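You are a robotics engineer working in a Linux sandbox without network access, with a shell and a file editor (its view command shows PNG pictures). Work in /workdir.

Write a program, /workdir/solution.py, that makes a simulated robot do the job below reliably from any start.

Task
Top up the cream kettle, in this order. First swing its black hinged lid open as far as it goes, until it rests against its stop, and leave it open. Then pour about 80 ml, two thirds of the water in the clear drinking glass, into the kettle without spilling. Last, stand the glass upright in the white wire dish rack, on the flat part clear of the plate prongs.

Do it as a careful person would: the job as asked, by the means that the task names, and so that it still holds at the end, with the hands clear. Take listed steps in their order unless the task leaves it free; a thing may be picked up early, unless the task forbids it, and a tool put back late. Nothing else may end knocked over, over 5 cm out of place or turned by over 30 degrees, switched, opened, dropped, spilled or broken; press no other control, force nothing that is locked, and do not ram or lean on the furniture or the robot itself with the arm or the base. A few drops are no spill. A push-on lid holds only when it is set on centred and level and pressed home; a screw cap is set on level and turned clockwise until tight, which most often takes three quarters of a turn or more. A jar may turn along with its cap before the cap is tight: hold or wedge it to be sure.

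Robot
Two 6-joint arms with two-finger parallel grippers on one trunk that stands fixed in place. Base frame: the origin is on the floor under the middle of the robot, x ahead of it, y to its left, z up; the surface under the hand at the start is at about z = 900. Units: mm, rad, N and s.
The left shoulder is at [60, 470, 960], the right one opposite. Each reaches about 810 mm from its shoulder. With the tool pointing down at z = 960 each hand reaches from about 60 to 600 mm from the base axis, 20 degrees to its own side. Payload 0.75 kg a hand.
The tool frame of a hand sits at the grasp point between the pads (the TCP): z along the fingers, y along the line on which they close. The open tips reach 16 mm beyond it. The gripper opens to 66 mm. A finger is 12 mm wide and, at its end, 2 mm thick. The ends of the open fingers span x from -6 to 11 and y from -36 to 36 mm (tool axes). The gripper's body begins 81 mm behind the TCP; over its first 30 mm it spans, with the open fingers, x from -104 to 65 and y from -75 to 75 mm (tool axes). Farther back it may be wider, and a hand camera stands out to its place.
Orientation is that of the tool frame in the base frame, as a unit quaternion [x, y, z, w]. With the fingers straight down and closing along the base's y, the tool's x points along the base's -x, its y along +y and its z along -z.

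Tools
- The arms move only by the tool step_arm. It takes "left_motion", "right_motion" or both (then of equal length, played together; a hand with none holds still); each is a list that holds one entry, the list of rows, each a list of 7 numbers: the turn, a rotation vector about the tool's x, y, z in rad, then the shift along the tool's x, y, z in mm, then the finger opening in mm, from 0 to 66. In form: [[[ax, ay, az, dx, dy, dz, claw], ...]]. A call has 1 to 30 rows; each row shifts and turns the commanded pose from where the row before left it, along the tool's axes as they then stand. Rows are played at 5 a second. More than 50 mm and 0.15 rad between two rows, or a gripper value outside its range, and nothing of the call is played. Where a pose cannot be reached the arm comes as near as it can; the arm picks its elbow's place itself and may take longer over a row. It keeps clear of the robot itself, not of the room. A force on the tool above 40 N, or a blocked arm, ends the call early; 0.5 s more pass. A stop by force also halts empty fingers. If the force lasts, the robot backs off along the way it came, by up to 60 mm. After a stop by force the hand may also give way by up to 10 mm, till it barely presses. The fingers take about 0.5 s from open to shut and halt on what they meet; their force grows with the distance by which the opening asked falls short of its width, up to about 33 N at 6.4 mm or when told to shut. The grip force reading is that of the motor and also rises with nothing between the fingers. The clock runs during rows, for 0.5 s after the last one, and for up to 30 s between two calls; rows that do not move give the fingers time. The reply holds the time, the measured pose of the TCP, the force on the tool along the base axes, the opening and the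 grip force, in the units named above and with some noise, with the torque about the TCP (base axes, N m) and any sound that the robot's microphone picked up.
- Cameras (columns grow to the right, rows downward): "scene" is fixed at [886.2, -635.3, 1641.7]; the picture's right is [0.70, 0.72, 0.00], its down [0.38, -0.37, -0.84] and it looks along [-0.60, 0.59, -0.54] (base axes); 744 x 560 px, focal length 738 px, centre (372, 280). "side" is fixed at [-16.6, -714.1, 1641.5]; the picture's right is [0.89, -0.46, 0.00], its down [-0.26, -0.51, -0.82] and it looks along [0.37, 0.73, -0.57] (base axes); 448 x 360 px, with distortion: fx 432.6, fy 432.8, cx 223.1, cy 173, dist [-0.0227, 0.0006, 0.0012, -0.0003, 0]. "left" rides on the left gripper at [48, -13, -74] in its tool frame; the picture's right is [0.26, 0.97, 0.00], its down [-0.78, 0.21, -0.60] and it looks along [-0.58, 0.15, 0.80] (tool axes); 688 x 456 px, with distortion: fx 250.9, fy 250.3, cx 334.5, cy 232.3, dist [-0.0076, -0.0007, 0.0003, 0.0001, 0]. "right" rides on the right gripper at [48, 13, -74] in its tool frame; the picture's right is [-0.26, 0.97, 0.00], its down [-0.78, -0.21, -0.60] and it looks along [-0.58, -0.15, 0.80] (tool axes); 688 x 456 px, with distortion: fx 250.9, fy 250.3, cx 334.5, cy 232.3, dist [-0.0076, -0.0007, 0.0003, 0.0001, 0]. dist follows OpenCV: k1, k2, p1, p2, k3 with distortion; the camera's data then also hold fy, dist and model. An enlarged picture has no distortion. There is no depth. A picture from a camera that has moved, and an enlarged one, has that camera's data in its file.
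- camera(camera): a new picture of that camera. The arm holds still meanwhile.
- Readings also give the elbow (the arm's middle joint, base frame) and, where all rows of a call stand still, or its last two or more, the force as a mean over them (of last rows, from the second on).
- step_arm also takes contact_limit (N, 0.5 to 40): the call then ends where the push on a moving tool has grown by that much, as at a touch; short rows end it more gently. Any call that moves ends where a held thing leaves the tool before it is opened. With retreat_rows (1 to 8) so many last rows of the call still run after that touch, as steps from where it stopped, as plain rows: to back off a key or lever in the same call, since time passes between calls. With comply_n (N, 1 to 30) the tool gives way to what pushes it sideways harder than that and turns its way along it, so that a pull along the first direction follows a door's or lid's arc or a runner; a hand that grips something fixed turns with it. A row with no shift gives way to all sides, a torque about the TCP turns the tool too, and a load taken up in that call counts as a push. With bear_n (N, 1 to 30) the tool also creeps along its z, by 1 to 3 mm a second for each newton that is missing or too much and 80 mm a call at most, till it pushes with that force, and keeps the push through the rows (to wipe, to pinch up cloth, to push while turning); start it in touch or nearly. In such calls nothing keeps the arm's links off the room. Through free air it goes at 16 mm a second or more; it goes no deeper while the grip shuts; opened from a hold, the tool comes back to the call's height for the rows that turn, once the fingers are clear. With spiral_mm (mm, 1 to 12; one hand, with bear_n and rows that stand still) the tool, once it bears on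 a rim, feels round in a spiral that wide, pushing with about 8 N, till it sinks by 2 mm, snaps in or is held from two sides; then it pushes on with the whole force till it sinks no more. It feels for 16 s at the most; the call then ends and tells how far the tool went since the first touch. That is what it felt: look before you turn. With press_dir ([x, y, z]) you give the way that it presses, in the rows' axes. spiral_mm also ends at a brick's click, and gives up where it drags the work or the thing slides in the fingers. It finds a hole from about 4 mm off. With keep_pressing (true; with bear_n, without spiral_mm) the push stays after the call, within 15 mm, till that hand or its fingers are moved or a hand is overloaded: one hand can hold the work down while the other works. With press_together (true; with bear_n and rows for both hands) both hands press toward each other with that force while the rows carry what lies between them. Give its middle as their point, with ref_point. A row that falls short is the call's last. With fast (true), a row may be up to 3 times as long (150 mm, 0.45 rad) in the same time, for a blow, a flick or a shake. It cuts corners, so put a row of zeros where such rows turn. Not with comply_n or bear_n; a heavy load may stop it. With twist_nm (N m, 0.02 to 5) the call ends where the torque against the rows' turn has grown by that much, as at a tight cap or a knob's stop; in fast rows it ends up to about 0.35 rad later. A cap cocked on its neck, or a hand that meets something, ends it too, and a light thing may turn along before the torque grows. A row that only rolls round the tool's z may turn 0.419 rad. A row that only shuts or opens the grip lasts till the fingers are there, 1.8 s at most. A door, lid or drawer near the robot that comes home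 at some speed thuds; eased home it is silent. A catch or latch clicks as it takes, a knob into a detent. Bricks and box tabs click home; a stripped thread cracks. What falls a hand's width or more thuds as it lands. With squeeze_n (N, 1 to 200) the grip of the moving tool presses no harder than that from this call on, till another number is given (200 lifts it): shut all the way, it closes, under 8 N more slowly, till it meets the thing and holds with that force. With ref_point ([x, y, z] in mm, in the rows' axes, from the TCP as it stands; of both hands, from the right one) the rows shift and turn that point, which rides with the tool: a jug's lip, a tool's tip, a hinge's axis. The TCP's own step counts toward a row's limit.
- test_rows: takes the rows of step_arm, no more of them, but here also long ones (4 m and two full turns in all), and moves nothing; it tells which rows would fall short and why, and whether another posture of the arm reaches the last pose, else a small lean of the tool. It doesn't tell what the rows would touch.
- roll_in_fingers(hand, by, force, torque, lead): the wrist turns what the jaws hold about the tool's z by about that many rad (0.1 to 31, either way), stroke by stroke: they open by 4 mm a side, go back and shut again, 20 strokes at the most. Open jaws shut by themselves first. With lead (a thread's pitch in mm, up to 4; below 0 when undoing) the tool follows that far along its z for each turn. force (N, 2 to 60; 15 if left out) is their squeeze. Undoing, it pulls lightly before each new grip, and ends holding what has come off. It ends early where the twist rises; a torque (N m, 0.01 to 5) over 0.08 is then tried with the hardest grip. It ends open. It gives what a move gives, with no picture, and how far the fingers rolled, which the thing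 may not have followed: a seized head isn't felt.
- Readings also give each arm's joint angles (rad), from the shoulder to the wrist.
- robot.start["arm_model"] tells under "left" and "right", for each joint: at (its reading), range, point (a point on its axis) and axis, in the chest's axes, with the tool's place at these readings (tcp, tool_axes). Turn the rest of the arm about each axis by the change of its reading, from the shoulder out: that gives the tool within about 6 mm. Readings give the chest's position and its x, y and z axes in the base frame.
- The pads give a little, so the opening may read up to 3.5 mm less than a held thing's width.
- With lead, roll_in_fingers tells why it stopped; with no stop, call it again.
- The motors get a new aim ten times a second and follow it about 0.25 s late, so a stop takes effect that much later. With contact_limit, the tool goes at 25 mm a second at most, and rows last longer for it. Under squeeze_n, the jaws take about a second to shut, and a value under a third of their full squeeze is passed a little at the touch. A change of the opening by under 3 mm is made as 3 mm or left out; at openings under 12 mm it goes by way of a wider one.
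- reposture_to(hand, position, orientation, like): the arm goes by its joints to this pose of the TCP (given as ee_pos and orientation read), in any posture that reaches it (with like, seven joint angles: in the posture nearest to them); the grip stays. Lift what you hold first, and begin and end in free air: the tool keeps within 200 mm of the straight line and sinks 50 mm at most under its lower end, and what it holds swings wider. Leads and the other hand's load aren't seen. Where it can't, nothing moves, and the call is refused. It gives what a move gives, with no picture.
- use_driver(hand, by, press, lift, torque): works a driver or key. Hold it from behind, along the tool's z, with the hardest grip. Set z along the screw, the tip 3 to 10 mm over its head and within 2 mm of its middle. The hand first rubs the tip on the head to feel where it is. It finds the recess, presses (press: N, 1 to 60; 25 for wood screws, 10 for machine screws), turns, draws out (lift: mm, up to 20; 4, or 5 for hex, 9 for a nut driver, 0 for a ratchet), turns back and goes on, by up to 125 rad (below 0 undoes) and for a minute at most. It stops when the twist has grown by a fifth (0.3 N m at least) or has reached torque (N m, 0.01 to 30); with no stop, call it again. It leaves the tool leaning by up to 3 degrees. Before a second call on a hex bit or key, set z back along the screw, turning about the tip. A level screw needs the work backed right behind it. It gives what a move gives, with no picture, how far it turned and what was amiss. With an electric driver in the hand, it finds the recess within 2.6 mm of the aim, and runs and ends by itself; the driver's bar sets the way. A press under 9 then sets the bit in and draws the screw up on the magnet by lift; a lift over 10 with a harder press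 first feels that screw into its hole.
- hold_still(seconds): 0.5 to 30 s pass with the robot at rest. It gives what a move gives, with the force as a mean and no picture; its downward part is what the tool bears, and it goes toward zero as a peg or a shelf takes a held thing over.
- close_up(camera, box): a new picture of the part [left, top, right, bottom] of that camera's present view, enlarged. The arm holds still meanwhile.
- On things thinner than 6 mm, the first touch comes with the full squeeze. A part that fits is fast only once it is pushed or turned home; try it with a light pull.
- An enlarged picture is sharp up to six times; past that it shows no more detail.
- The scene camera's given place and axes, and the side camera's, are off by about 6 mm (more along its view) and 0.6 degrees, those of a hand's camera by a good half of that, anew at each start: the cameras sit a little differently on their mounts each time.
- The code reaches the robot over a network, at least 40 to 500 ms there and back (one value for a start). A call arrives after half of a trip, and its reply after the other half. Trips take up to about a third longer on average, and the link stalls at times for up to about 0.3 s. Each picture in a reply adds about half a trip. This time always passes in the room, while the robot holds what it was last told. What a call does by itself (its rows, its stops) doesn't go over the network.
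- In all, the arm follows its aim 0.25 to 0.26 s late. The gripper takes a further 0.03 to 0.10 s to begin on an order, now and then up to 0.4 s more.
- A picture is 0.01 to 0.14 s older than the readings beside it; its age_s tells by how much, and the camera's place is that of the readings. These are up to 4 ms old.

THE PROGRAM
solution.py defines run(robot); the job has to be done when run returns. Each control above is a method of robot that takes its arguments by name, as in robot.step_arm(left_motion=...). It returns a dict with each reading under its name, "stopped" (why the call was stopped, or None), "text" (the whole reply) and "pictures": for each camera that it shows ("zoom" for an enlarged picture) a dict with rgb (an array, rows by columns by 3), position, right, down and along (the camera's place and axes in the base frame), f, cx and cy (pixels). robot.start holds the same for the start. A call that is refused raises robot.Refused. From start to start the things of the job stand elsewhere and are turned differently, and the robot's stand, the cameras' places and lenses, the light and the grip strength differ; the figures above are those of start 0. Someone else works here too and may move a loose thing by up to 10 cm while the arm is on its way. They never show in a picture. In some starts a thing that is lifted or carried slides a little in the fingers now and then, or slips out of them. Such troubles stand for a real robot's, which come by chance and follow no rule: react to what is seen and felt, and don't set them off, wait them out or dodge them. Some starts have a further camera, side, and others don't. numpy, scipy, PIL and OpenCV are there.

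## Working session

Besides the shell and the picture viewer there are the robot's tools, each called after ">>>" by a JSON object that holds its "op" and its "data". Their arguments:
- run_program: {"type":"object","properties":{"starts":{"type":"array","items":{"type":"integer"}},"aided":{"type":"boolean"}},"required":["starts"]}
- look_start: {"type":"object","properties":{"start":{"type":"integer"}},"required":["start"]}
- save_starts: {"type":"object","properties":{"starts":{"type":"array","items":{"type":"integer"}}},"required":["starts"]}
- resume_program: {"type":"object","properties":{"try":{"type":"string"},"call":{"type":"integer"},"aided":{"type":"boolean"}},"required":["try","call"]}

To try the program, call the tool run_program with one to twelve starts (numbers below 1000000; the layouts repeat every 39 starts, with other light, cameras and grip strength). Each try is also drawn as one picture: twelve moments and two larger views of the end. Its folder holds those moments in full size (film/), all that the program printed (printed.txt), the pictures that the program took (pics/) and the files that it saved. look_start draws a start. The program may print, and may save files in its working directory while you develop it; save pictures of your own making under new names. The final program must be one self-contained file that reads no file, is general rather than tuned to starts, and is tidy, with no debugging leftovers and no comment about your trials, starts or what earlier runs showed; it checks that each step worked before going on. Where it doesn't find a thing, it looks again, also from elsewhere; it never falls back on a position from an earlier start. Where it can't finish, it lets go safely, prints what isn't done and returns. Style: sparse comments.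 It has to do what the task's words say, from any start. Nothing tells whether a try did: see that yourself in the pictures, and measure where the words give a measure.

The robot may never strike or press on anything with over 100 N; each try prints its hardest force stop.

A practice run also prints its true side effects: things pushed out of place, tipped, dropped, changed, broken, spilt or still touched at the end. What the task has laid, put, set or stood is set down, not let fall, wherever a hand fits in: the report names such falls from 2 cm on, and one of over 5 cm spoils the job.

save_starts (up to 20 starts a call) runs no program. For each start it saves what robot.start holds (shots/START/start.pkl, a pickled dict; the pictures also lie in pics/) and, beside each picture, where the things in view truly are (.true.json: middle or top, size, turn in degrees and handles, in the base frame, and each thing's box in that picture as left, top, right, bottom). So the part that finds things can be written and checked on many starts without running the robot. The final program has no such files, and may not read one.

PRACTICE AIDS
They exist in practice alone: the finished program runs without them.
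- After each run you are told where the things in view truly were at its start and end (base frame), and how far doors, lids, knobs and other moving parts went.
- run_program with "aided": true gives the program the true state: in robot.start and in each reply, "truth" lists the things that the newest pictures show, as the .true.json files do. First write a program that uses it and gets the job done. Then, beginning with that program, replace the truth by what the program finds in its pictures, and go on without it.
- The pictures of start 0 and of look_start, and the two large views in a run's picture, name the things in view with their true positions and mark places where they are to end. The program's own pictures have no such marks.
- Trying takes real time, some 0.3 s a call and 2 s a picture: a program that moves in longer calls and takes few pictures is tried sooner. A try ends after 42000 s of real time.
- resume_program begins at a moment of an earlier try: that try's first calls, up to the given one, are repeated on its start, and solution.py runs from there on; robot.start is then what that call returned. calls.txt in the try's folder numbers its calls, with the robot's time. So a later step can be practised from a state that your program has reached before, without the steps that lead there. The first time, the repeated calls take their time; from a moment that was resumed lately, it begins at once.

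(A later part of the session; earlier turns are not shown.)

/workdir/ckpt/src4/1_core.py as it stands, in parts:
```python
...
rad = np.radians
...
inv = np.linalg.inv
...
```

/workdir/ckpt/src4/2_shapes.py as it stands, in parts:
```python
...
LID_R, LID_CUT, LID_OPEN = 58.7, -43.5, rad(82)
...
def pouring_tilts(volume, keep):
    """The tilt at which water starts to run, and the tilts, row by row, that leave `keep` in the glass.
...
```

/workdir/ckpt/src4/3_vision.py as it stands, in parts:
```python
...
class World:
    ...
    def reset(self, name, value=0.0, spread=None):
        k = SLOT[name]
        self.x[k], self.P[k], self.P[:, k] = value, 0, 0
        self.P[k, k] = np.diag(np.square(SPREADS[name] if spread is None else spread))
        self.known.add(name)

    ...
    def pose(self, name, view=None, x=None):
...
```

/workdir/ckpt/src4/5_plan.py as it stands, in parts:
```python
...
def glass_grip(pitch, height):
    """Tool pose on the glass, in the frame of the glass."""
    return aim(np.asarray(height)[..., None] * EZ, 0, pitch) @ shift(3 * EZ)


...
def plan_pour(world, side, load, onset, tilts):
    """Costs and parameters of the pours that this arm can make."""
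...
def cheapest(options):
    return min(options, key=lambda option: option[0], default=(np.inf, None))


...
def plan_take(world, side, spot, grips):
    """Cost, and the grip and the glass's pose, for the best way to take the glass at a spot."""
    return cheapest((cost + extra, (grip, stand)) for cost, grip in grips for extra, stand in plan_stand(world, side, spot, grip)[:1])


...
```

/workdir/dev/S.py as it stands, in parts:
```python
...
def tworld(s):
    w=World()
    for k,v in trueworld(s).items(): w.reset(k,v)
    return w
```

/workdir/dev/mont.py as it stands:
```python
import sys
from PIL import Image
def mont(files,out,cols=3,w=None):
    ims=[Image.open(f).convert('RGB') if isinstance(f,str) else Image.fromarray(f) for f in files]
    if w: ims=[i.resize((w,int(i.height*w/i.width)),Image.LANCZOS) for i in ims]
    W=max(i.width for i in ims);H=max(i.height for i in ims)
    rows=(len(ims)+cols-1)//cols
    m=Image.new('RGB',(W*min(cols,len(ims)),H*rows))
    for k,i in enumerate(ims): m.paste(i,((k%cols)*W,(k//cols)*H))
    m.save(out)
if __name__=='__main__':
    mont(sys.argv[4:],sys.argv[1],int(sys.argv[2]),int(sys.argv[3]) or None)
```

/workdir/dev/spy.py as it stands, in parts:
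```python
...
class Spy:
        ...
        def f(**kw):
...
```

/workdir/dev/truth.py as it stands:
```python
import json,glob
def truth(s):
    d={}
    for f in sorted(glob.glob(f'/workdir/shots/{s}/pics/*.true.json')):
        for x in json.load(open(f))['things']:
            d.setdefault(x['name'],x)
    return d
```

>>> {"op": "run_program", "data": {"starts": [31,23,10], "aided": true}}

```text
start 31: the program ran to its end; ended at 310 s after 200 calls; force stops 0; side effects: spare glass tipped; spilled 88 ml or g; spilled 23 ml, which were soaked up; kettle lid was not taken as far as it goes; something was spilt; picture: runs/026_start31/film.png
truly, at the start (base frame, mm): kettle lid middle [392.0, -101.0, 1099.0], turned to -0.0 degrees (shut 0.0, open 82.0); drinking glass middle [431.0, 127.0, 956.0], turned -41.0 degrees; kettle middle [384.0, -74.0, 998.0], turned 108.0 degrees; rack top [645.0, 260.0, 928.0], turned -90.0 degrees; sponge middle [500.0, 555.0, 916.0]; dishwasher tablet middle [617.0, -482.0, 911.0], turned -86.0 degrees; mug middle [615.0, -375.0, 947.0], turned -130.0 degrees; steel scourer middle [613.0, 556.0, 915.0]; dishwasher tablet middle [620.0, -520.0, 911.0], turned -83.0 degrees; tablet dish middle [620.0, -520.0, 917.0], turned -86.0 degrees; dishwasher tablet middle [623.0, -558.0, 911.0], turned -80.0 degrees; dishwasher program dial middle [305.0, 290.0, 777.0], turned to 0.0 degrees (shut 0.0, open 240.0)
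truly, at the end (base frame, mm): kettle lid middle [430.0, -181.0, 1099.0], turned to -0.0 degrees (shut 0.0, open 82.0); drinking glass middle [437.0, 165.0, 930.0], turned -9.0 degrees; kettle middle [421.0, -154.0, 998.0], turned 108.0 degrees; rack top [645.0, 260.0, 928.0], turned -90.0 degrees; kettle switch middle [505.0, -101.0, 922.0], turned to 0.0 degrees (shut 0.0, open 14.0); dish rack middle [728.0, 260.0, 967.0], turned -90.0 degrees; dishwasher program dial middle [305.0, 290.0, 777.0], turned to 0.0 degrees (shut 0.0, open 240.0); drip tray middle [728.0, 260.0, 906.0], turned -90.0 degrees; dishwasher start button middle [314.0, 10.0, 771.0], slid to -0.0 (shut 0.0, open 2.0); dish brush middle [685.0, 5.0, 920.0], turned 2.0 degrees; dishwasher tablet middle [617.0, -482.0, 911.0], turned -86.0 degrees; mug middle [615.0, -375.0, 947.0], turned -130.0 degrees; dishwasher tablet middle [620.0, -520.0, 911.0], turned -83.0 degrees; tablet dish middle [620.0, -520.0, 917.0], turned -86.0 degrees; sponge middle [500.0, 555.0, 916.0]; dishwasher tablet middle [623.0, -558.0, 911.0], turned -80.0 degrees
truly, parts that move: kettle lid turns from 0 (shut) to 82 (open) degrees: -0 at the start, -0 to -0 on the way, -0 at the end; dishwasher program dial turns from 0 (shut) to 240 (open) degrees: 0 at the start, 0 to 0 on the way, 0 at the end; kettle switch turns from 0 (shut) to 14 (open) degrees: -0 at the start, -0 to -0 on the way, 0 at the end; dishwasher start button slides from 0 (shut) to 2 (open) mm: -0 at the start, -0 to -0 on the way, -0 at the end

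start 23: the program ran to its end; ended at 448 s after 266 calls; force stops 0; side effects: kettle lid was not taken as far as it goes; picture: runs/026_start23/film.png
truly, at the start (base frame, mm): kettle lid middle [344.0, -122.0, 1099.0], turned to -0.0 degrees (shut 0.0, open 82.0); drinking glass middle [442.0, 344.0, 956.0], turned 59.0 degrees; kettle middle [334.0, -96.0, 998.0], turned 112.0 degrees; rack top [595.0, 260.0, 928.0], turned -90.0 degrees; sponge middle [450.0, 555.0, 916.0]; dishwasher tablet middle [567.0, -482.0, 911.0], turned -86.0 degrees; mug middle [565.0, -375.0, 947.0], turned -130.0 degrees; steel scourer middle [563.0, 556.0, 915.0]; dishwasher tablet middle [570.0, -520.0, 911.0], turned -83.0 degrees; tablet dish middle [570.0, -520.0, 917.0], turned -86.0 degrees; dishwasher tablet middle [573.0, -558.0, 911.0], turned -80.0 degrees; washing-up liquid middle [665.0, 555.0, 1012.0], turned -15.0 degrees; dishwasher program dial middle [255.0, 290.0, 777.0], turned to 0.0 degrees (shut 0.0, open 240.0)
truly, at the end (base frame, mm): kettle lid middle [344.0, -122.0, 1099.0], turned to -0.0 degrees (shut 0.0, open 82.0); drinking glass middle [454.0, 332.0, 956.0], turned 38.0 degrees; kettle middle [334.0, -96.0, 998.0], turned 112.0 degrees; rack top [595.0, 260.0, 928.0], turned -90.0 degrees; dish rack middle [678.0, 260.0, 966.0], turned -90.0 degrees; drip tray middle [678.0, 260.0, 906.0], turned -90.0 degrees; sponge middle [450.0, 555.0, 916.0]; dishwasher program dial middle [255.0, 290.0, 777.0], turned to 0.0 degrees (shut 0.0, open 240.0); steel scourer middle [563.0, 556.0, 915.0]; washing-up liquid middle [665.0, 555.0, 1012.0], turned -15.0 degrees; kettle switch middle [414.0, -37.0, 922.0], turned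 to -0.0 degrees (shut 0.0, open 14.0); dishwasher tablet middle [567.0, -482.0, 911.0], turned -86.0 degrees; mug middle [565.0, -375.0, 947.0], turned -130.0 degrees; dishwasher tablet middle [570.0, -520.0, 911.0], turned -83.0 degrees; tablet dish middle [570.0, -520.0, 917.0], turned -86.0 degrees; dish brush middle [635.0, 5.0, 920.0], turned 2.0 degrees
truly, parts that move: kettle lid turns from 0 (shut) to 82 (open) degrees: -0 at the start, -0 to -0 on the way, -0 at the end; dishwasher program dial turns from 0 (shut) to 240 (open) degrees: 0 at the start, 0 to 0 on the way, 0 at the end; kettle switch turns from 0 (shut) to 14 (open) degrees: -0 at the start, -0 to -0 on the way, -0 at the end

start 10: the program ran to its end; ended at 437 s after 267 calls; force stops 0; side effects: kettle lid was not taken as far as it goes; picture: runs/026_start10/film.png
truly, at the start (base frame, mm): kettle lid middle [362.0, -89.0, 1099.0], turned to -0.0 degrees (shut 0.0, open 82.0); drinking glass middle [467.0, 189.0, 956.0], turned -91.0 degrees; kettle middle [366.0, -61.0, 998.0], turned 82.0 degrees; rack top [595.0, 310.0, 928.0], turned -90.0 degrees; sponge middle [450.0, 605.0, 916.0]; dishwasher tablet middle [567.0, -432.0, 911.0], turned -86.0 degrees; dishwasher tablet middle [570.0, -470.0, 911.0], turned -83.0 degrees; tablet dish middle [570.0, -470.0, 917.0], turned -86.0 degrees; dishwasher tablet middle [573.0, -508.0, 911.0], turned -80.0 degrees; mug middle [565.0, -325.0, 947.0], turned -130.0 degrees; steel scourer middle [563.0, 606.0, 915.0]; washing-up liquid middle [665.0, 605.0, 1012.0], turned -15.0 degrees; carrot end middle [615.0, -665.0, 914.0], turned -80.0 degrees; carrot end middle [595.0, -700.0, 918.0], turned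 50.0 degrees; teaspoon middle [665.0, -510.0, 907.0], turned -82.0 degrees
truly, at the end (base frame, mm): kettle lid middle [362.0, -89.0, 1099.0], turned to -0.0 degrees (shut 0.0, open 82.0); drinking glass middle [482.0, 184.0, 956.0], turned -99.0 degrees; kettle middle [366.0, -61.0, 998.0], turned 82.0 degrees; rack top [597.0, 309.0, 928.0], turned -90.0 degrees; kettle switch middle [465.0, -50.0, 922.0], turned to -0.0 degrees (shut 0.0, open 14.0); dish brush middle [635.0, 55.0, 920.0], turned 2.0 degrees; drip tray middle [680.0, 310.0, 906.0], turned -90.0 degrees; dish rack middle [681.0, 310.0, 966.0], turned -90.0 degrees; dishwasher program dial middle [255.0, 340.0, 777.0], turned to 0.0 degrees (shut 0.0, open 240.0); dinner plate middle [642.0, -130.0, 912.0], turned -90.0 degrees; dishwasher tablet middle [567.0, -432.0, 911.0], turned -86.0 degrees; dishwasher tablet middle [570.0, -470.0, 911.0], turned -83.0 degrees; tablet dish middle [570.0, -470.0, 917.0], turned -86.0 degrees; dishwasher tablet middle [573.0, -508.0, 911.0], turned -80.0 degrees; mug middle [565.0, -325.0, 947.0], turned -130.0 degrees; sponge middle [450.0, 605.0, 916.0]
truly, parts that move: kettle lid turns from 0 (shut) to 82 (open) degrees: -0 at the start, -0 to -0 on the way, -0 at the end; kettle switch turns from 0 (shut) to 14 (open) degrees: -0 at the start, -0 to -0 on the way, -0 at the end; dishwasher program dial turns from 0 (shut) to 240 (open) degrees: 0 at the start, 0 to 0 on the way, 0 at the end
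```

```bash
cd /workdir/runs; for d in 026_*; do echo $d; grep "CYCLE\|EVENT\|TROUBLE\|NOPLAN" $d/log.txt | cut -c1-170; done
```

```text
026_start10
[ 13   23] CYCLE 0 [-21.5  -0.2 -18.6   0.    0. ] 50.40 32.30
[ 37   60] CYCLE 1 [-22.    0.2 -20.2   0.    0. ] 50.00 32.70
[ 60   97] CYCLE 2 [-21.3   0.  -19.5   0.    0. ] 50.40 33.00
[ 68  112]   MOVE down [  -3.5   -0.2    0.3    3.  -127. ] 49.00 EVENT
[ 82  132] CYCLE 3 [-21.2   0.6 -18.6   0.    0. ] 50.80 33.00
[102  166] CYCLE 4 [-21.9   0.3 -19.3   0.    0. ] 50.00 33.30
[110  180]   MOVE down [  -3.1   -0.9    1.5    4.  -123. ] 48.60 EVENT
[123  200] CYCLE 5 [-22.3   0.3 -19.3   0.    0. ] 50.00 33.10
[144  234] CYCLE 6 [-22.1   0.4 -19.8   0.    0. ] 49.70 33.10
[165  268] CYCLE 7 [-21.2   0.3 -17.9   0.    0. ] 50.40 33.10
[169  275]   MOVE up [ -3.8   1.    3.6   6.  158. ] 48.60 EVENT
[186  303] CYCLE 8 [-21.4   0.8 -18.3   0.    0. ] 50.40 33.00
[208  339] CYCLE 9 [-21.9   0.7 -20.6   0.    0. ] 50.00 32.90
[232  377] CYCLE 10 [-20.7  -0.  -19.2   0.    0. ] 51.10 32.80
[236  383]   MOVE up [ -4.2   0.8   2.4   3.  159. ] 48.60 EVENT
[253  411] CYCLE 11 [-21.5   1.3 -19.2   0.    0. ] 50.80 32.60
026_start23
[ 13   24] CYCLE 0 [-21.2  -0.4 -19.4   0.    0. ] 50.50 22.70
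[ 35   61] CYCLE 1 [-20.6  -0.2 -20.3   0.    0. ] 50.50 23.40
[ 56   96] CYCLE 2 [-20.1  -0.7 -19.    0.    0. ] 50.50 22.70
[ 78  132] CYCLE 3 [-21.5   0.1 -19.9   0.    0. ] 50.50 22.90
[ 80  135]   MOVE lift [27.   0.1 14.9 15.   5. ] 55.10 EVENT
[ 99  168] CYCLE 4 [-20.4   0.1 -19.2   0.    0. ] 50.90 23.10
[120  202] CYCLE 5 [-19.4   0.3 -20.1   0.    0. ] 51.30 23.10
[142  239] CYCLE 6 [-21.   -1.  -19.6   0.    0. ] 50.50 23.10
[144  242]   MOVE lift [13.3  1.2  8.2  1.  18. ] 54.00 EVENT
[164  275] CYCLE 7 [-20.6  -0.3 -19.5   0.    0. ] 50.90 23.40
[185  310] CYCLE 8 [-20.9  -0.2 -19.3   0.    0. ] 50.50 22.90
[206  345] CYCLE 9 [-20.9   0.6 -19.7   0.    0. ] 50.90 22.20
[229  383] CYCLE 10 [-22.4   0.4 -20.3   0.    0. ] 50.20 23.20
[231  386]   MOVE lift [16.7  0.  17.  12.  12. ] 55.90 EVENT
[250  418] CYCLE 11 [-20.6   0.1 -20.1   0.    0. ] 51.30 22.90
026_start31
[ 13   23] CYCLE 0 [-20.1   1.1 -18.4   0.    0. ] 51.80 22.80
[ 17   30]   MOVE up [ 40.3   0.1  21.7  22.  109. ] 52.50 EVENT
[ 21   38]   MOVE down [   4.9    0.8   -0.9    0.  -135. ] 51.20 EVENT
[ 33   56] CYCLE 1 [-21.8   1.4 -18.3   0.    0. ] 50.90 23.00
[ 39   67]   MOVE round [-1.7 -0.4 -0.1  5.   1. ] 50.20 EVENT
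[ 55   90] CYCLE 2 [-20.6   0.9 -20.3   0.    0. ] 50.60 23.00
[ 57   92]   MOVE lift [-1.5 -0.5 -1.   4.  35. ] 50.20 EVENT
[ 78  124] CYCLE 3 [-20.    0.7 -19.9   0.    0. ] 50.60 23.00
[ 84  135]   MOVE round [-1.2  0.5 -1.1  4.   1. ] 50.20 EVENT
[100  158] CYCLE 4 [-20.5   0.6 -20.1   0.    0. ] 50.60 22.90
[122  192] CYCLE 5 [-20.9   0.8 -20.6   0.    0. ] 50.20 22.90
[128  204]   MOVE round [-2.4 -0.5  0.1  4.  -1. ] 49.90 EVENT
[146  228] CYCLE 6 [-22.4   0.3 -18.6   0.    0. ] 50.60 23.10
[168  263] CYCLE 7 [-21.1   0.6 -17.1   0.    0. ] 50.90 23.20
[191  298] CYCLE 8 [-20.    0.6 -21.4   0.    0. ] 50.20 22.30
[193  301]   MOVE lift [17.1 -0.3 11.8 10.  12. ] 54.10 EVENT
[195  304] TROUBLE the left arm was stopped (stopped in row 7 (left hand): the held thing [101.   11.5  56.6  85.  -26. ]
```

```bash
cd /workdir/dev; head -24 ../runs/026_start31/log.txt | cut -c1-150; ls ../runs/026_start31/pics | grep png | head -20 | tr '\n' ' '; python - <<'E'
import glob,cv2,numpy as np
a=[f for f in sorted(glob.glob('/workdir/runs/026_start31/pics/*_scene.png')) if '/000_' not in f]
ims=[cv2.resize(cv2.imread(f)[60:330,300:570],None,fx=1.6,fy=1.6,interpolation=cv2.INTER_CUBIC) for f in a[1:7]]
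cv2.imwrite('v.png',(255*(np.vstack([np.hstack(ims[:3]),np.hstack(ims[3:])])/255)**.65).astype(np.uint8))
E
```

```text
[  0    0]   see 0 left _run fingers 0.97
[  2    1] resync left -> None cpu 0
[  4    6]   see 2 left _run rack 0.72 kettle 0.60 glass 0.46 fingers 0.86
[  6   12]   see 3 left _run rack 0.81 kettle 0.27! glass 0.19! fingers 0.83
[  8   16]   see 4 left _run kettle 0.25! glass 0.34 fingers 0.83
[ 12   23] grip left -> 51.80 cpu 0 F 22.80 0.00 K [ 1. -0.] 0 lid -0.00 0 G [-1.5  1. ] [432.0, 126.0, 956.0] 0
[ 13   23] CYCLE 0 [-20.1   1.1 -18.4   0.    0. ] 51.80 22.80
[ 15   26]   MOVE lift [ 0.8 -0.2 -0.5  1.  32. ] 51.80 
[ 17   30]   MOVE up [ 40.3   0.1  21.7  22.  109. ] 52.50 EVENT
[ 19   35]   MOVE round [-0.1 -0.4 -0.9 -1.   4. ] 52.50 
[ 21   38]   MOVE down [   4.9    0.8   -0.9    0.  -135. ] 51.20 EVENT
[ 24   42] press_on left 30 -> True cpu 0 F 23.20 0.00 K [ 1. -0.] 0 lid -0.00 0 G [ -5.5 -11. ] [436.0, 138.0, 961.0] 22
[ 26   45] grip left -> 65.90 cpu 0 K [ 1. -0.] 0 lid -0.00 0 G [ 7.5 17. ] [423.0, 110.0, 956.0] 0
[ 29   47]   see 11 left _run rack 0.38 kettle 0.28! glass 0.23! fingers 0.75
[ 32   56] grip left -> 50.90 cpu 0 F 23.00 0.10 K [-36.  80.] 0 lid -0.00 0 G [-2.  1.] [425.0, 109.0, 956.0] 0
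[ 33   56] CYCLE 1 [-21.8   1.4 -18.3   0.    0. ] 50.90 23.00
[ 35   58]   MOVE lift [ 0.1 -0.2 -1.1  1.  33. ] 50.90 
[ 37   62]   MOVE up [  1.   -0.2   0.5   0.  155. ] 50.90 
[ 39   67]   MOVE round [-1.7 -0.4 -0.1  5.   1. ] 50.20 EVENT
[ 41   70]   MOVE down [  -1.     0.7    0.3    0.  -129. ] 50.20 
[ 45   77] press_on left 30 -> True cpu 0 F 21.70 0.10 K [-36.  80.] 0 lid -0.00 0 G [-2.  5.] [425.0, 105.0, 959.0] 8
[ 47   80] grip left -> 65.90 cpu 0 K [-36.  80.] 0 lid -0.00 0 G [-8. -5.] [431.0, 115.0, 956.0] 0
[ 50   82]   see 18 left _run kettle 0.10! glass 0.33! fingers 0.83
[ 54   90] grip left -> 50.60 cpu 0 F 23.00 0.10 K [-36.  80.] 0 lid -0.00 0 G [-1.  0.] [432.0, 115.0, 956.0] 0
000_left.png 000_right.png 000_scene.png 000_side.png 001_scene.png 005_left.png 008_left.png 010_left.png 016_scene.png 018_scene.png 020_scene.png 022_scene.png 024_scene.png 032_scene.png 033_left.png 038_scene.png 040_scene.png 042_scene.png 044_scene.png 046_scene.png 
```

View /workdir/dev/v.png

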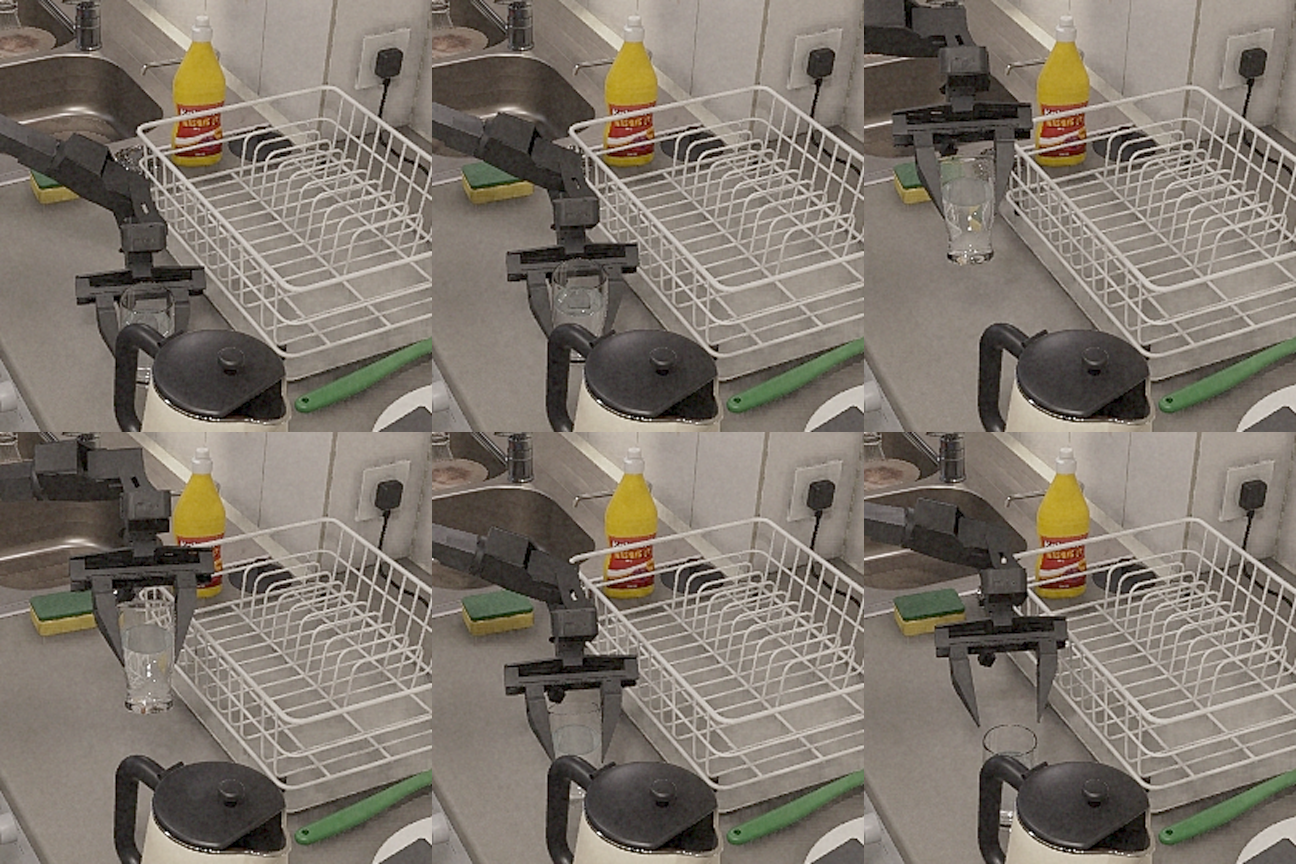

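```bash
cd /workdir/dev; cat > t14.py <<'E'
from S import *
shapes=[(15,63),(25,58),(32,58),(20,48),(26,40),(32,34),(38,29),(45,29),(52,33)]
print('   ',*[f'{str(s):>13s}' for s in shapes])
m=pouring_tilts(120,40)
for s in map(int,sys.argv[1:]):
    w=tworld(s); w.reset('lid',LID_OPEN); c=w.pose('glass')[:3,3]; o=[]
    for p,h in shapes:
        g=glass_grip(rad(p),h); f=lambda x:'.' if x==np.inf else f'{x:.0f}'
        l=cheapest(plan_pour(w,'left',inv(g),*m))[0]; r=cheapest(plan_pour(w,'right',inv(g),*m))[0]
        o.append(f"{f(l)}+{f(plan_take(w,'left',c,[(0,g)])[0])}/{f(r)}")
    print(f'{s:3d}',*[f'{x:>13s}' for x in o],flush=True)
E
(python t14.py $(seq 0 19) > /tmp/d1.txt 2>&1 &); python t14.py $(seq 20 38) > /tmp/d2.txt; sleep 8; cat /tmp/d1.txt; tail -n+2 /tmp/d2.txt
```

```text
         (15, 63)      (25, 58)      (32, 58)      (20, 48)      (26, 40)      (32, 34)      (38, 29)      (45, 29)      (52, 33)
  0       9+10/11       10+6/18        9+5/27       9+20/15       7+16/19       7+10/28        8+16/.       12+18/.       24+12/.
  1       9+11/26       10+7/53         9+7/.       9+21/21       9+17/36       10+11/.       10+17/.       18+18/.       30+12/.
  2       9+10/11        9+6/18        9+6/23       8+20/15       7+17/20       7+11/31        8+17/.       10+18/.       21+13/.
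  3      23+10/11       63+5/18        .+5/19      40+20/15      75+16/19       .+10/24        .+16/.        .+18/.        .+12/.
  4       .+10/10        .+5/10        .+5/15       .+20/11       .+16/12       .+10/13       .+16/21       .+18/60        .+12/.
  5       11+10/.        16+6/.        21+6/.      14+20/71      17+16/93       23+10/.       47+17/.        .+18/.        .+12/.
  6       41+11/9         .+6/8        .+6/10       27+21/8       39+17/7       58+11/7        .+17/8       .+18/11       .+13/25
  7      16+10/11       33+6/18        .+6/20      21+20/15      39+17/19       .+11/25        .+17/.        .+18/.        .+13/.
  8      19+10/15       43+6/24        .+6/49      18+20/21      35+17/34       55+11/.        .+17/.        .+18/.        .+13/.
  9       10+10/.        11+6/.        19+6/.       13+20/.       14+16/.       18+10/.       34+17/.        .+18/.        .+12/.
 10       35+10/9       73+10/8        .+10/8       38+20/8       51+17/7        .+11/7        .+17/8        .+18/8       .+12/21
 11       9+10/14        8+6/21        8+6/45       8+20/19       7+17/37        7+11/.        8+17/.        8+18/.       20+13/.
 12      10+12/11       10+9/18        9+8/28       9+22/15       7+19/21       7+13/33        7+18/.       13+19/.       26+12/.
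 13      22+10/11       49+5/18        .+5/19      43+20/15       .+16/19       .+10/28        .+16/.        .+18/.        .+12/.
 14      43+10/10        .+6/10        .+6/11      33+20/10      38+17/10      59+11/10       .+17/13       .+18/29       .+13/63
 15       9+10/14        8+6/19        8+6/40       8+20/18       7+17/22       7+11/65        8+17/.        8+18/.       20+12/.
 16      13+10/11       22+5/18       43+5/20      15+20/14      22+16/19      33+10/29       61+16/.        .+17/.        .+12/.
 17      10+10/13        9+5/18        9+5/45       9+20/18       8+16/30      10+10/44       12+16/.       24+18/.       61+12/.
 18       31+10/8         .+6/8         .+6/8       21+20/8       38+17/7       50+11/7        .+17/8        .+18/9       .+12/20
 19       40+10/9         .+5/8         .+5/8       52+20/8        .+16/7        .+10/7        .+16/8        .+18/8       .+12/21
 20      11+10/12        9+5/18        9+5/37       9+20/16       9+16/24      12+10/37       13+16/.       31+18/.       82+12/.
 21      10+11/10       10+6/10       17+6/16       9+20/10       9+17/10      11+11/10      16+17/17      35+18/29      66+12/62
 22      10+10/11       10+5/17       10+5/19       9+20/14       7+16/19       7+10/21        8+16/.       14+18/.       32+12/.
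 23        .+10/9         .+6/8        .+5/10        .+20/8        .+16/7        .+10/8        .+17/9       .+18/20       .+12/51
 24      13+10/85        14+6/.        24+6/.      15+20/70      17+16/63       18+10/.       39+16/.        .+18/.        .+12/.
 25      11+10/10       18+6/10        27+6/9       15+20/9       22+17/7       31+11/7        .+17/8       .+18/13       .+13/33
 26       9+10/11        8+6/18        8+6/28       8+20/15       7+16/22       7+11/34        8+17/.        7+18/.       20+13/.
 27      11+12/14       18+8/22       22+8/48      15+22/19      19+18/37       30+12/.        .+18/.        .+19/.        .+13/.
 28       19+10/9        41+5/8       107+5/9       24+20/8       43+16/7        .+10/7        .+16/8       .+17/11       .+12/25
 29       9+10/11        9+5/18        9+5/20       9+20/14       7+16/19       7+10/28        8+16/.       11+18/.       23+12/.
 30       8+11/12        8+7/18       10+7/23       8+21/16       7+17/20       7+12/26       8+17/53       11+18/.       22+13/.
 31        .+10/9        .+6/10        .+6/11        .+20/9        .+16/8       .+10/10       .+16/13       .+17/20       .+12/44
 32      14+10/10       12+6/10       18+6/15      13+20/10      15+16/10      19+10/10      28+17/17       .+18/43        .+12/.
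 33      14+11/11       22+6/18       71+6/29      18+21/16      32+17/22      46+11/32        .+17/.        .+18/.        .+13/.
 34       52+10/8         .+6/8         .+6/9       35+20/8       45+17/7       87+11/8        .+17/8       .+18/14       .+13/22
 35       37+10/9        86+6/8         .+6/8       32+20/8       39+16/7        .+10/7        .+17/8        .+18/8       .+12/21
 36      12+10/10       13+5/10       18+5/14       13+20/9       13+16/9      15+10/10      21+16/15       .+18/44        .+12/.
 37      11+10/14        9+6/22        9+6/39       9+20/14      10+17/19      12+11/28       14+17/.       49+18/.       91+13/.
 38      30+10/11       53+6/18        .+6/23      31+20/15      45+16/19       .+10/30        .+17/.        .+18/.        .+12/.
```

```bash
cd /workdir && wc -l src/*.py && cat src/5_plan.py
```

```text
  140 src/1_core.py
  254 src/2_shapes.py
  326 src/3_vision.py
  134 src/4_find.py
  291 src/5_plan.py
  187 src/6_rig.py
  539 src/7_job.py
 1871 total
# ---------------------------------------------------------------- planning

OPEN, KNOB_GAP = 66.0, 50.0
STRETCHED = rad(66)
CUPBOARD = 450.0, 1500.0  # wall cupboards may hang beyond this x and z
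EVERYTHING = ("counter", "kettle", "lid", "glass", "rack")


def all_but(*names):
    return [name for name in EVERYTHING if name not in names]


def clearance(world, side, q, opening, things=EVERYTHING, load=None, swing=None, first=0):
    """Least distance between the arm and the things; with `swing`, the fingertips hold the lid at those angles."""
    centres, radii = world.balls(side, q, opening, load)
    first = first if swing is None else 6
    centres, radii = centres[..., first:, :], radii[first:]
    gap = outside(CUPBOARD[0] - centres[..., 0], CUPBOARD[1] - centres[..., 2])
    if "counter" in things:
        gap = np.minimum(gap, centres[..., 2] - COUNTER)
    for name, distance in (("kettle", kettle_distance), ("glass", glass_distance), ("rack", rack_distance)):
        if name in things and name in world.known:
            gap = np.minimum(gap, distance(place(inv(world.pose(name)), centres)))
    if "lid" in things and "kettle" in world.known:
        p = place(inv(world.pose("kettle")), centres)
        gap = np.minimum(gap, lid_distance(p, world["lid"][0]) if swing is None else lid_distance(p, swing[:, None], False) + 12)
    return (gap - radii).min(-1)


def ease(q):
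    """How far paths of joint angles stay from the joints' ends and from sudden wrist turns, in rad."""
    return np.minimum(joint_room(q).min(-1), 1.2 - abs(np.diff(q, axis=-2)).max((-1, -2), initial=0))


def strain(q):
    """Cost of a nearly straight elbow, at which the joints' friction reads as a force that stops the arm."""
    return 3 * (np.clip(STRETCHED - q[..., 2], 0, None) / rad(10)) ** 2


def ranked(q, cost, room, wanted, count=6):
    """Costs and indices of the paths that the arm can follow without touching anything, best first."""
    cost = np.where(ease(q) > 0, cost + 40 * np.clip(0.25 - ease(q), 0, None) + strain(q).max(-1), np.inf)
    order, found = np.argsort(cost)[:np.isfinite(cost).sum()], []
    for k in range(0, len(order), 50):
        batch = order[k:k + 50]
        if len(found) >= count and cost[batch[0]] > found[count - 1][0]:
            break
        gap = room(batch)
        total = cost[batch] + 40 * np.clip(1 - gap / wanted, 0, None) ** 2
        found = sorted(found + list(zip(total[gap > 0], batch[gap > 0])))
    return found[:count]


def between(a, b, n):
    """Poses on the straight way from a to b."""
    t = np.linspace(0, 1, n)[:, None]
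    T = a @ twist(t * untwist(inv(a) @ b) * [1, 1, 1, 0, 0, 0])
    T[:, :3, 3] = a[:3, 3] + t * (b[:3, 3] - a[:3, 3])
    return T


def chain(corners, n, join=np.linspace):
    return np.concatenate([join(a, b, n) for a, b in zip(corners, corners[1:])])


def arms_apart(world, side, q, opening, other_q, other_opening):
    a, a_radii = world.balls(side, q, opening)
    b, b_radii = world.balls(OTHER[side], other_q, other_opening)
    squares = (a * a).sum(-1)[..., None] + (b * b).sum(-1)[..., None, :] - 2 * a @ np.swapaxes(b, -1, -2)
    return (np.sqrt(abs(squares)) - a_radii[:, None] - b_radii).min((-1, -2))


def polar(side, T):
    """A pose as seen from the shoulder: its turn, then its distance, bearing and height."""
    yaw = bearing(T[:3, 3] - SHOULDER[side])
    return untwist(spin(2, -yaw) @ shift(-SHOULDER[side]) @ T) + yaw * np.eye(6)[4]


def from_polar(side, s):
    return shift(SHOULDER[side]) @ spin(2, s[..., 4]) @ twist(s * [1, 1, 1, 1, 0, 1])


def plan_route(world, side, start, goal, opening, load, other):
    """Joint path between two postures: by the joints with an empty hand, round the shoulder with the glass upright."""
    if load is None:
        a, b, jolt = start, goal, np.array([0.1, 0.12, 0.15, 0.1, 0.1, 0.1])
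        leans = grid([0, 0.15, 0.3, 0.5, 0.8], [0, 0.15, 0.3, 0.5, 0.8])
        c, d = (end - lean[:, None] * np.eye(6)[1] for end, lean in zip((a, b), leans.T))
    else:
        a, b = (polar(side, world.tool(side, q) @ load) for q in (start, goal))
        jolt = np.array([0, 0, 0.15, 30, 0.06, 25])
        rise, *pulls = grid([0, 40, 90, 150, 210], [-60, 0, 70, 140], [-60, 0, 70, 140]).T
        c, d = (vec(*end[:3], end[3] - pull, end[4], max(a[5], b[5]) + rise) for end, pull in zip((a, b), pulls))
    corners = np.array(np.broadcast_arrays(a, c, (c + d) / 2, d, b))

    def free(q):
        return np.minimum(clearance(world, side, q, opening, load=load), arms_apart(world, side, q, opening, other.q, other.opening))

    def room(q):
        """The ends may lie close to something; in between the path has to keep its distance."""
        tips = forward(side, q)[..., :3, 3]
        allowed = np.minimum(*[free(end) - 3 + 0.2 * norm(tips - tips[:, [k]]) for end, k in ((start, 0), (goal, -1))])
        return (free(q) + np.clip(30 - allowed, 0, None)).min(-1) - 15

    random = np.random.default_rng(0)
    for _ in range(12):
        q = chain(corners, 10).swapaxes(0, 1)
        if load is not None:
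            q = world.joints(side, from_polar(side, q) @ inv(load))
        easy = ease(q) - min(joint_room(start) - 0.05, 0)
        gap = 100 * easy - 100
        gap[easy > 0] = room(q[easy > 0])
        order = np.argsort(abs(np.diff(q, axis=1)).sum(1) @ [2, 2, 2, 0.5, 0.5, 0.5] + strain(q).max(-1)
                           + 40 * np.clip(0.25 - easy, 0, None) + 60 * np.clip(1 - gap / 20, 0, None) ** 2)
        if gap[order[0]] > 8 and strain(q[order[0]]).max() < strain(np.array([start, goal])).max() + 3:
            break
        corners = np.tile(corners[:, order[:4]], (1, 15, 1))
        corners[1:-1, 4:] += jolt * random.normal(size=(3, 56, 6))
    return q[order[0]] if gap[order[0]] > 0 else None


def plan_lookout(world, side, start, point, distance, pitch, roll):
    """A posture near `start` from which the hand's camera sees a point, past the kettle."""
    options = grid(rad(np.arange(-90, 91, 15)), rad([-12, 0, 12, 24]), rad([-20, 0, 20]), [0.8, 1, 1.25, 1.5])
    tools = aim(point, bearing(point - SHOULDER[side]) + options[:, 0], pitch + options[:, 1], roll + options[:, 2])
    tools = tools @ shift(-distance * options[:, 3:] * EZ)
    q = world.joints(side, tools)[:, None]
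    cost = abs(options[:, :3]) @ [1, 6, 3] + 8 * abs(options[:, 3] - 1) + 0.3 * abs(q[:, 0] - start).sum(1)
    if "kettle" in world.known and norm((point - world.pose("kettle")[:3, 3])[:2]) > 60:
        p = place(inv(world.pose("kettle")), np.linspace(point, place(tools, np.array([[48, 0, -74.0]]))[:, 0], 20))
        cost += np.clip(45 - np.minimum(kettle_distance(p), lid_distance(p, world["lid"][0])).min(0), 0, None)
    best = ranked(q, cost, lambda i: np.minimum(clearance(world, side, q[i, 0], OPEN) - 25, tools[i, 2, 3] - COUNTER - 170), 30)
    return q[best[0][1], 0] if best else None


def knob_path(world, grip, share, angles):
    """Tool poses on the knob; the tool turns by a `share` of the lid's angle and the knob pivots by the rest."""
    knob = place(lid_pose(angles), KNOB[None])[..., 0, :]
    return world.pose("kettle") @ shift(knob) @ spin(1, share * np.asarray(angles)) @ grip


def plan_lid(world, side):
    """Costs, grips on the knob and shares of the turn with which this arm can swing the lid open."""
    options = grid(rad(np.arange(0, 360, 10)), rad(np.arange(15, 76, 10)), [0.3, 0.65, 1])
    grips = aim([0, 0, 0], options[:, 0], options[:, 1]) @ shift(-6 * EZ)
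    angles = np.linspace(world["lid"][0], LID_OPEN + rad(4), 8)
    swing = knob_path(world, grips[:, None], options[:, 2:], angles)
    q = world.joints(side, np.concatenate([swing[:, :1] @ shift(-90 * EZ), swing, swing[:, -1:] @ shift(-50 * EZ)], 1))
    cost = 4 * (1 - options[:, 2]) + 3 * abs(options[:, 1] - rad(40)) + 0.5 * abs(np.diff(q, axis=1)).sum((1, 2))
    angles = np.r_[angles[0], angles, angles[-1]]
    best = ranked(q, cost, lambda i: clearance(world, side, q[i], KNOB_GAP, swing=angles).min(-1), 22, 60)
    return [(cost, grips[i], options[i, 2]) for cost, i in best]


def plan_press(world, side):
    """Costs and tool poses, in the kettle's frame, that lay the shut fingers on the rim beside the spout."""
    options = grid([1, -1], rad(np.arange(-120, 11, 10)), rad(np.arange(15, 46, 7.5)))
    rests = aim(SPOUT_RIM * vec(1, options[:, 0], 1), options[:, 0] * options[:, 1], options[:, 2]) @ shift([-11, 0, -3])
    q = world.joints(side, shift(np.array([[70], [35], [0]]) * EZ) @ (world.pose("kettle") @ rests)[:, None])
    tips = place(rests, np.array([[0, 0, 16.0], [8, 0, 16]]))
    cost = (8 * abs(options[:, 2] - rad(22)) + 3 * abs(options[:, 1] + rad(70)) + abs(q[:, 0, 3])
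            + np.clip(tips[..., 0].max(1) + 8 - LID_CUT, 0, None))
    best = ranked(q, cost, lambda i: clearance(world, side, q[i], 0, first=12).min(-1), 10, 30)
    return [(cost, rests[i]) for cost, i in best]


def plan_opening(world):
    """The arm for the knob, its grip and share of the turn, and the other hand's rest on the rim."""
    best = np.inf, None
    for side in SHOULDER:
        swings, rests = plan_lid(world, side), plan_press(world, OTHER[side])
        for (cost, grip, share), (extra, rest) in sorted(itertools.product(swings, rests), key=lambda p: p[0][0] + p[1][0])[:400]:
            if cost + extra > best[0]:
                break
            path = knob_path(world, grip, share, np.linspace(0, LID_OPEN, 4))
            q = world.joints(side, np.concatenate([path[:1] @ shift(-60 * EZ), path]))
            pressing = world.joints(OTHER[side], shift(np.array([[[0]], [[40]]]) * EZ) @ world.pose("kettle") @ rest)
            gap = arms_apart(world, side, q, KNOB_GAP, pressing, 0).min()
            cost += extra + 40 * np.clip(1 - gap / 12, 0, None) ** 2
            if gap > 0 and cost < best[0]:
                best = cost, (side, grip, share, rest)
    return best


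def glass_grip(pitch, height):
    """Tool pose on the glass, in the frame of the glass."""
    return aim(np.asarray(height)[..., None] * EZ, 0, pitch) @ shift(3 * EZ)


CARRY_GRIPS = [(0, glass_grip(rad(pitch), height)) for pitch, height in ((25, 58), (38, 58), (52, 57), (65, 55))]


def plan_stand(world, side, spot, grip):
    """Costs and poses of the upright glass at a spot, turned so that this hand can take it there or leave it."""
    stands = shift(spot) @ spin(2, bearing(spot - SHOULDER[side]) + rad(np.arange(-75, 76, 5)))
    tools = (stands @ grip)[:, None]
    lift = shift(np.linspace(0, 120, 7)[:, None] * EZ) @ tools
    q = world.joints(side, np.concatenate([tools @ shift(np.linspace(-100, -20, 5)[:, None] * EZ), lift], 1))

    def room(i):
        return np.minimum(clearance(world, side, q[i, :6], OPEN, all_but("glass")).min(-1),
                          clearance(world, side, q[i, 5:], OPEN, all_but("glass", "counter"), inv(grip)).min(-1))

    cost = 2 * abs(np.diff(q, axis=1)).sum((1, 2)) + 2 * abs(q[:, 5, 3])
    return [(cost, stands[i]) for cost, i in ranked(q, cost, room, 25)]


def pour_path(world, pour, tilts, onset):
    """Poses of the glass as it tilts over the kettle's rim; water runs from the tilt `onset` on.

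    `pour` holds the hand's heading, the direction of the pour and some extra height.
    """
    heading, direction, extra = (np.asarray(v)[..., None] for v in np.moveaxis(pour, -1, 0))
    running = np.clip(tilts, onset - rad(3), rad(72))
    drop = (17 + 38 * np.cos(running)) / np.sin(running)
    back = np.maximum(22, 60 - (drop * np.sin(tilts) - 17) / np.maximum(np.cos(tilts), 0.1)) + 20 * np.clip(1 - tilts / running, 0, 1)
    lip = world.pose("kettle")[:3, 3] + (KETTLE_TOP + drop + extra)[..., None] * EZ - back[..., None] * compass(direction)
    return shift(lip) @ spin(2, direction) @ spin(1, tilts) @ shift([-RIM_R, 0, -GLASS_H]) @ spin(2, heading - direction)


def plan_pour(world, side, load, onset, tilts):
    """Costs and parameters of the pours that this arm can make."""
    options = grid(rad(np.arange(-70, 71, 10)), rad(np.r_[-135:-40:15, 45:140:15]), [0, 8, 18, 30, 45])
    heading = bearing(world.pose("kettle")[:3, 3] - SHOULDER[side]) + options[:, 0]
    pours = vec(heading, heading + options[:, 1], options[:, 2])
    q = world.joints(side, pour_path(world, pours, np.linspace(0, max(tilts), 9), onset) @ inv(load))
    cost = 0.3 * options[:, 2] + 4 * abs(np.cos(options[:, 1])) + 0.5 * abs(np.diff(q, axis=1)).sum((1, 2)) + abs(q[:, 0, 3])
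    best = ranked(q, cost, lambda i: clearance(world, side, q[i], 58, all_but("glass"), load).min(-1) - 4, 14)
    return [(cost, pours[i]) for cost, i in best[:8]]


def rack_path(world, berth, heights):
    """Poses of the glass above a place in the rack, leaning back while it is high.

    `berth` holds x and y in the rack's frame, the hand's heading and the lean.
    """
    x, y, heading, lean = (np.asarray(v)[..., None] for v in np.moveaxis(berth, -1, 0))
    foot = shift(vec(x, y, RACK_FLOOR + heights) - 0.3 * np.clip(heights - 70, 0, None)[..., None] * compass(heading))
    return world.pose("rack") @ foot @ spin(2, heading) @ spin(1, -lean * np.clip((heights - 40) / 90, 0, 1))


def plan_berth(world, load):
    """Costs and places between two wires of the rack's flat part where the left hand can leave the glass."""
    bays = [(a + b) / 2 for a, b in zip(RACK_WIRES, RACK_WIRES[1:]) if b - a < 35]
    facing = bearing(world.pose("rack")[:3, 3] - SHOULDER["left"]) - world["rack"][2]
    berths = grid([-95, -80, -68, -57], bays, facing + rad(np.arange(-50, 61, 10)), rad([0, 14, 26]))
    tools = rack_path(world, berths, np.linspace(130, 0, 6)) @ inv(load)
    q = world.joints("left", np.concatenate([tools, tools[:, -1:] @ shift(np.array([[-25], [-50]]) * EZ)], 1))
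    cost = (0.1 * abs(berths[:, 0] + 75) + 0.01 * abs(berths[:, 1]) + 8 * berths[:, 3]
            + 0.5 * abs(np.diff(q, axis=1)).sum((1, 2)) + abs(q[:, 0, 3]))

    def room(i):
        return np.minimum(clearance(world, "left", q[i], OPEN, all_but("glass")).min(-1),
                          clearance(world, "left", q[i, :4], OPEN, all_but("glass"), load).min(-1) + 6) - 3

    return [(cost, berths[i]) for cost, i in ranked(q, cost, room, 18)[:8]]


def cheapest(options):
    return min(options, key=lambda option: option[0], default=(np.inf, None))


def grip_options(world, side, purpose):
    """Costs of the grips with which this arm can pour (`purpose` holds the tilts) or fill the rack."""
    if purpose == "rack":
        shapes = ((70, 55), (65, 55), (60, 56), (60, 63), (55, 63), (68, 70), (50, 70), (65, 78), (58, 80), (55, 86), (48, 90))
        grips = [glass_grip(rad(pitch), height) for pitch, height in shapes]
        costs = [cheapest(plan_berth(world, inv(grip)))[0] + 1.3 * (grip[2, 3] - 52) for grip in grips]  # a deep grip is safer
    else:
        grips = [glass_grip(rad(pitch), height) for pitch, height in ((15, 63), (20, 59), (25, 58), (32, 58))]
        costs = [cheapest(plan_pour(world, side, inv(grip), *purpose))[0] for grip in grips]
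    return [(cost, grip) for cost, grip in zip(costs, grips) if cost < np.inf]


def plan_take(world, side, spot, grips):
    """Cost, and the grip and the glass's pose, for the best way to take the glass at a spot."""
    return cheapest((cost + extra, (grip, stand)) for cost, grip in grips for extra, stand in plan_stand(world, side, spot, grip)[:1])


def plan_spot(world, spots, users):
    """Cost and place for the glass that suits all `users`, each an arm with its grips; the first spot is preferred."""
    best = np.inf, None
    for spot in sorted(spots, key=lambda spot: norm(spot - spots[0])):
        cost = 0.01 * norm(spot - spots[0]) + 4 * (spot is not spots[0])
        for side, grips in users:
            if cost < best[0]:
                cost += plan_take(world, side, spot, grips)[0]
        best = cheapest([best, (cost, spot)])
    return best
```

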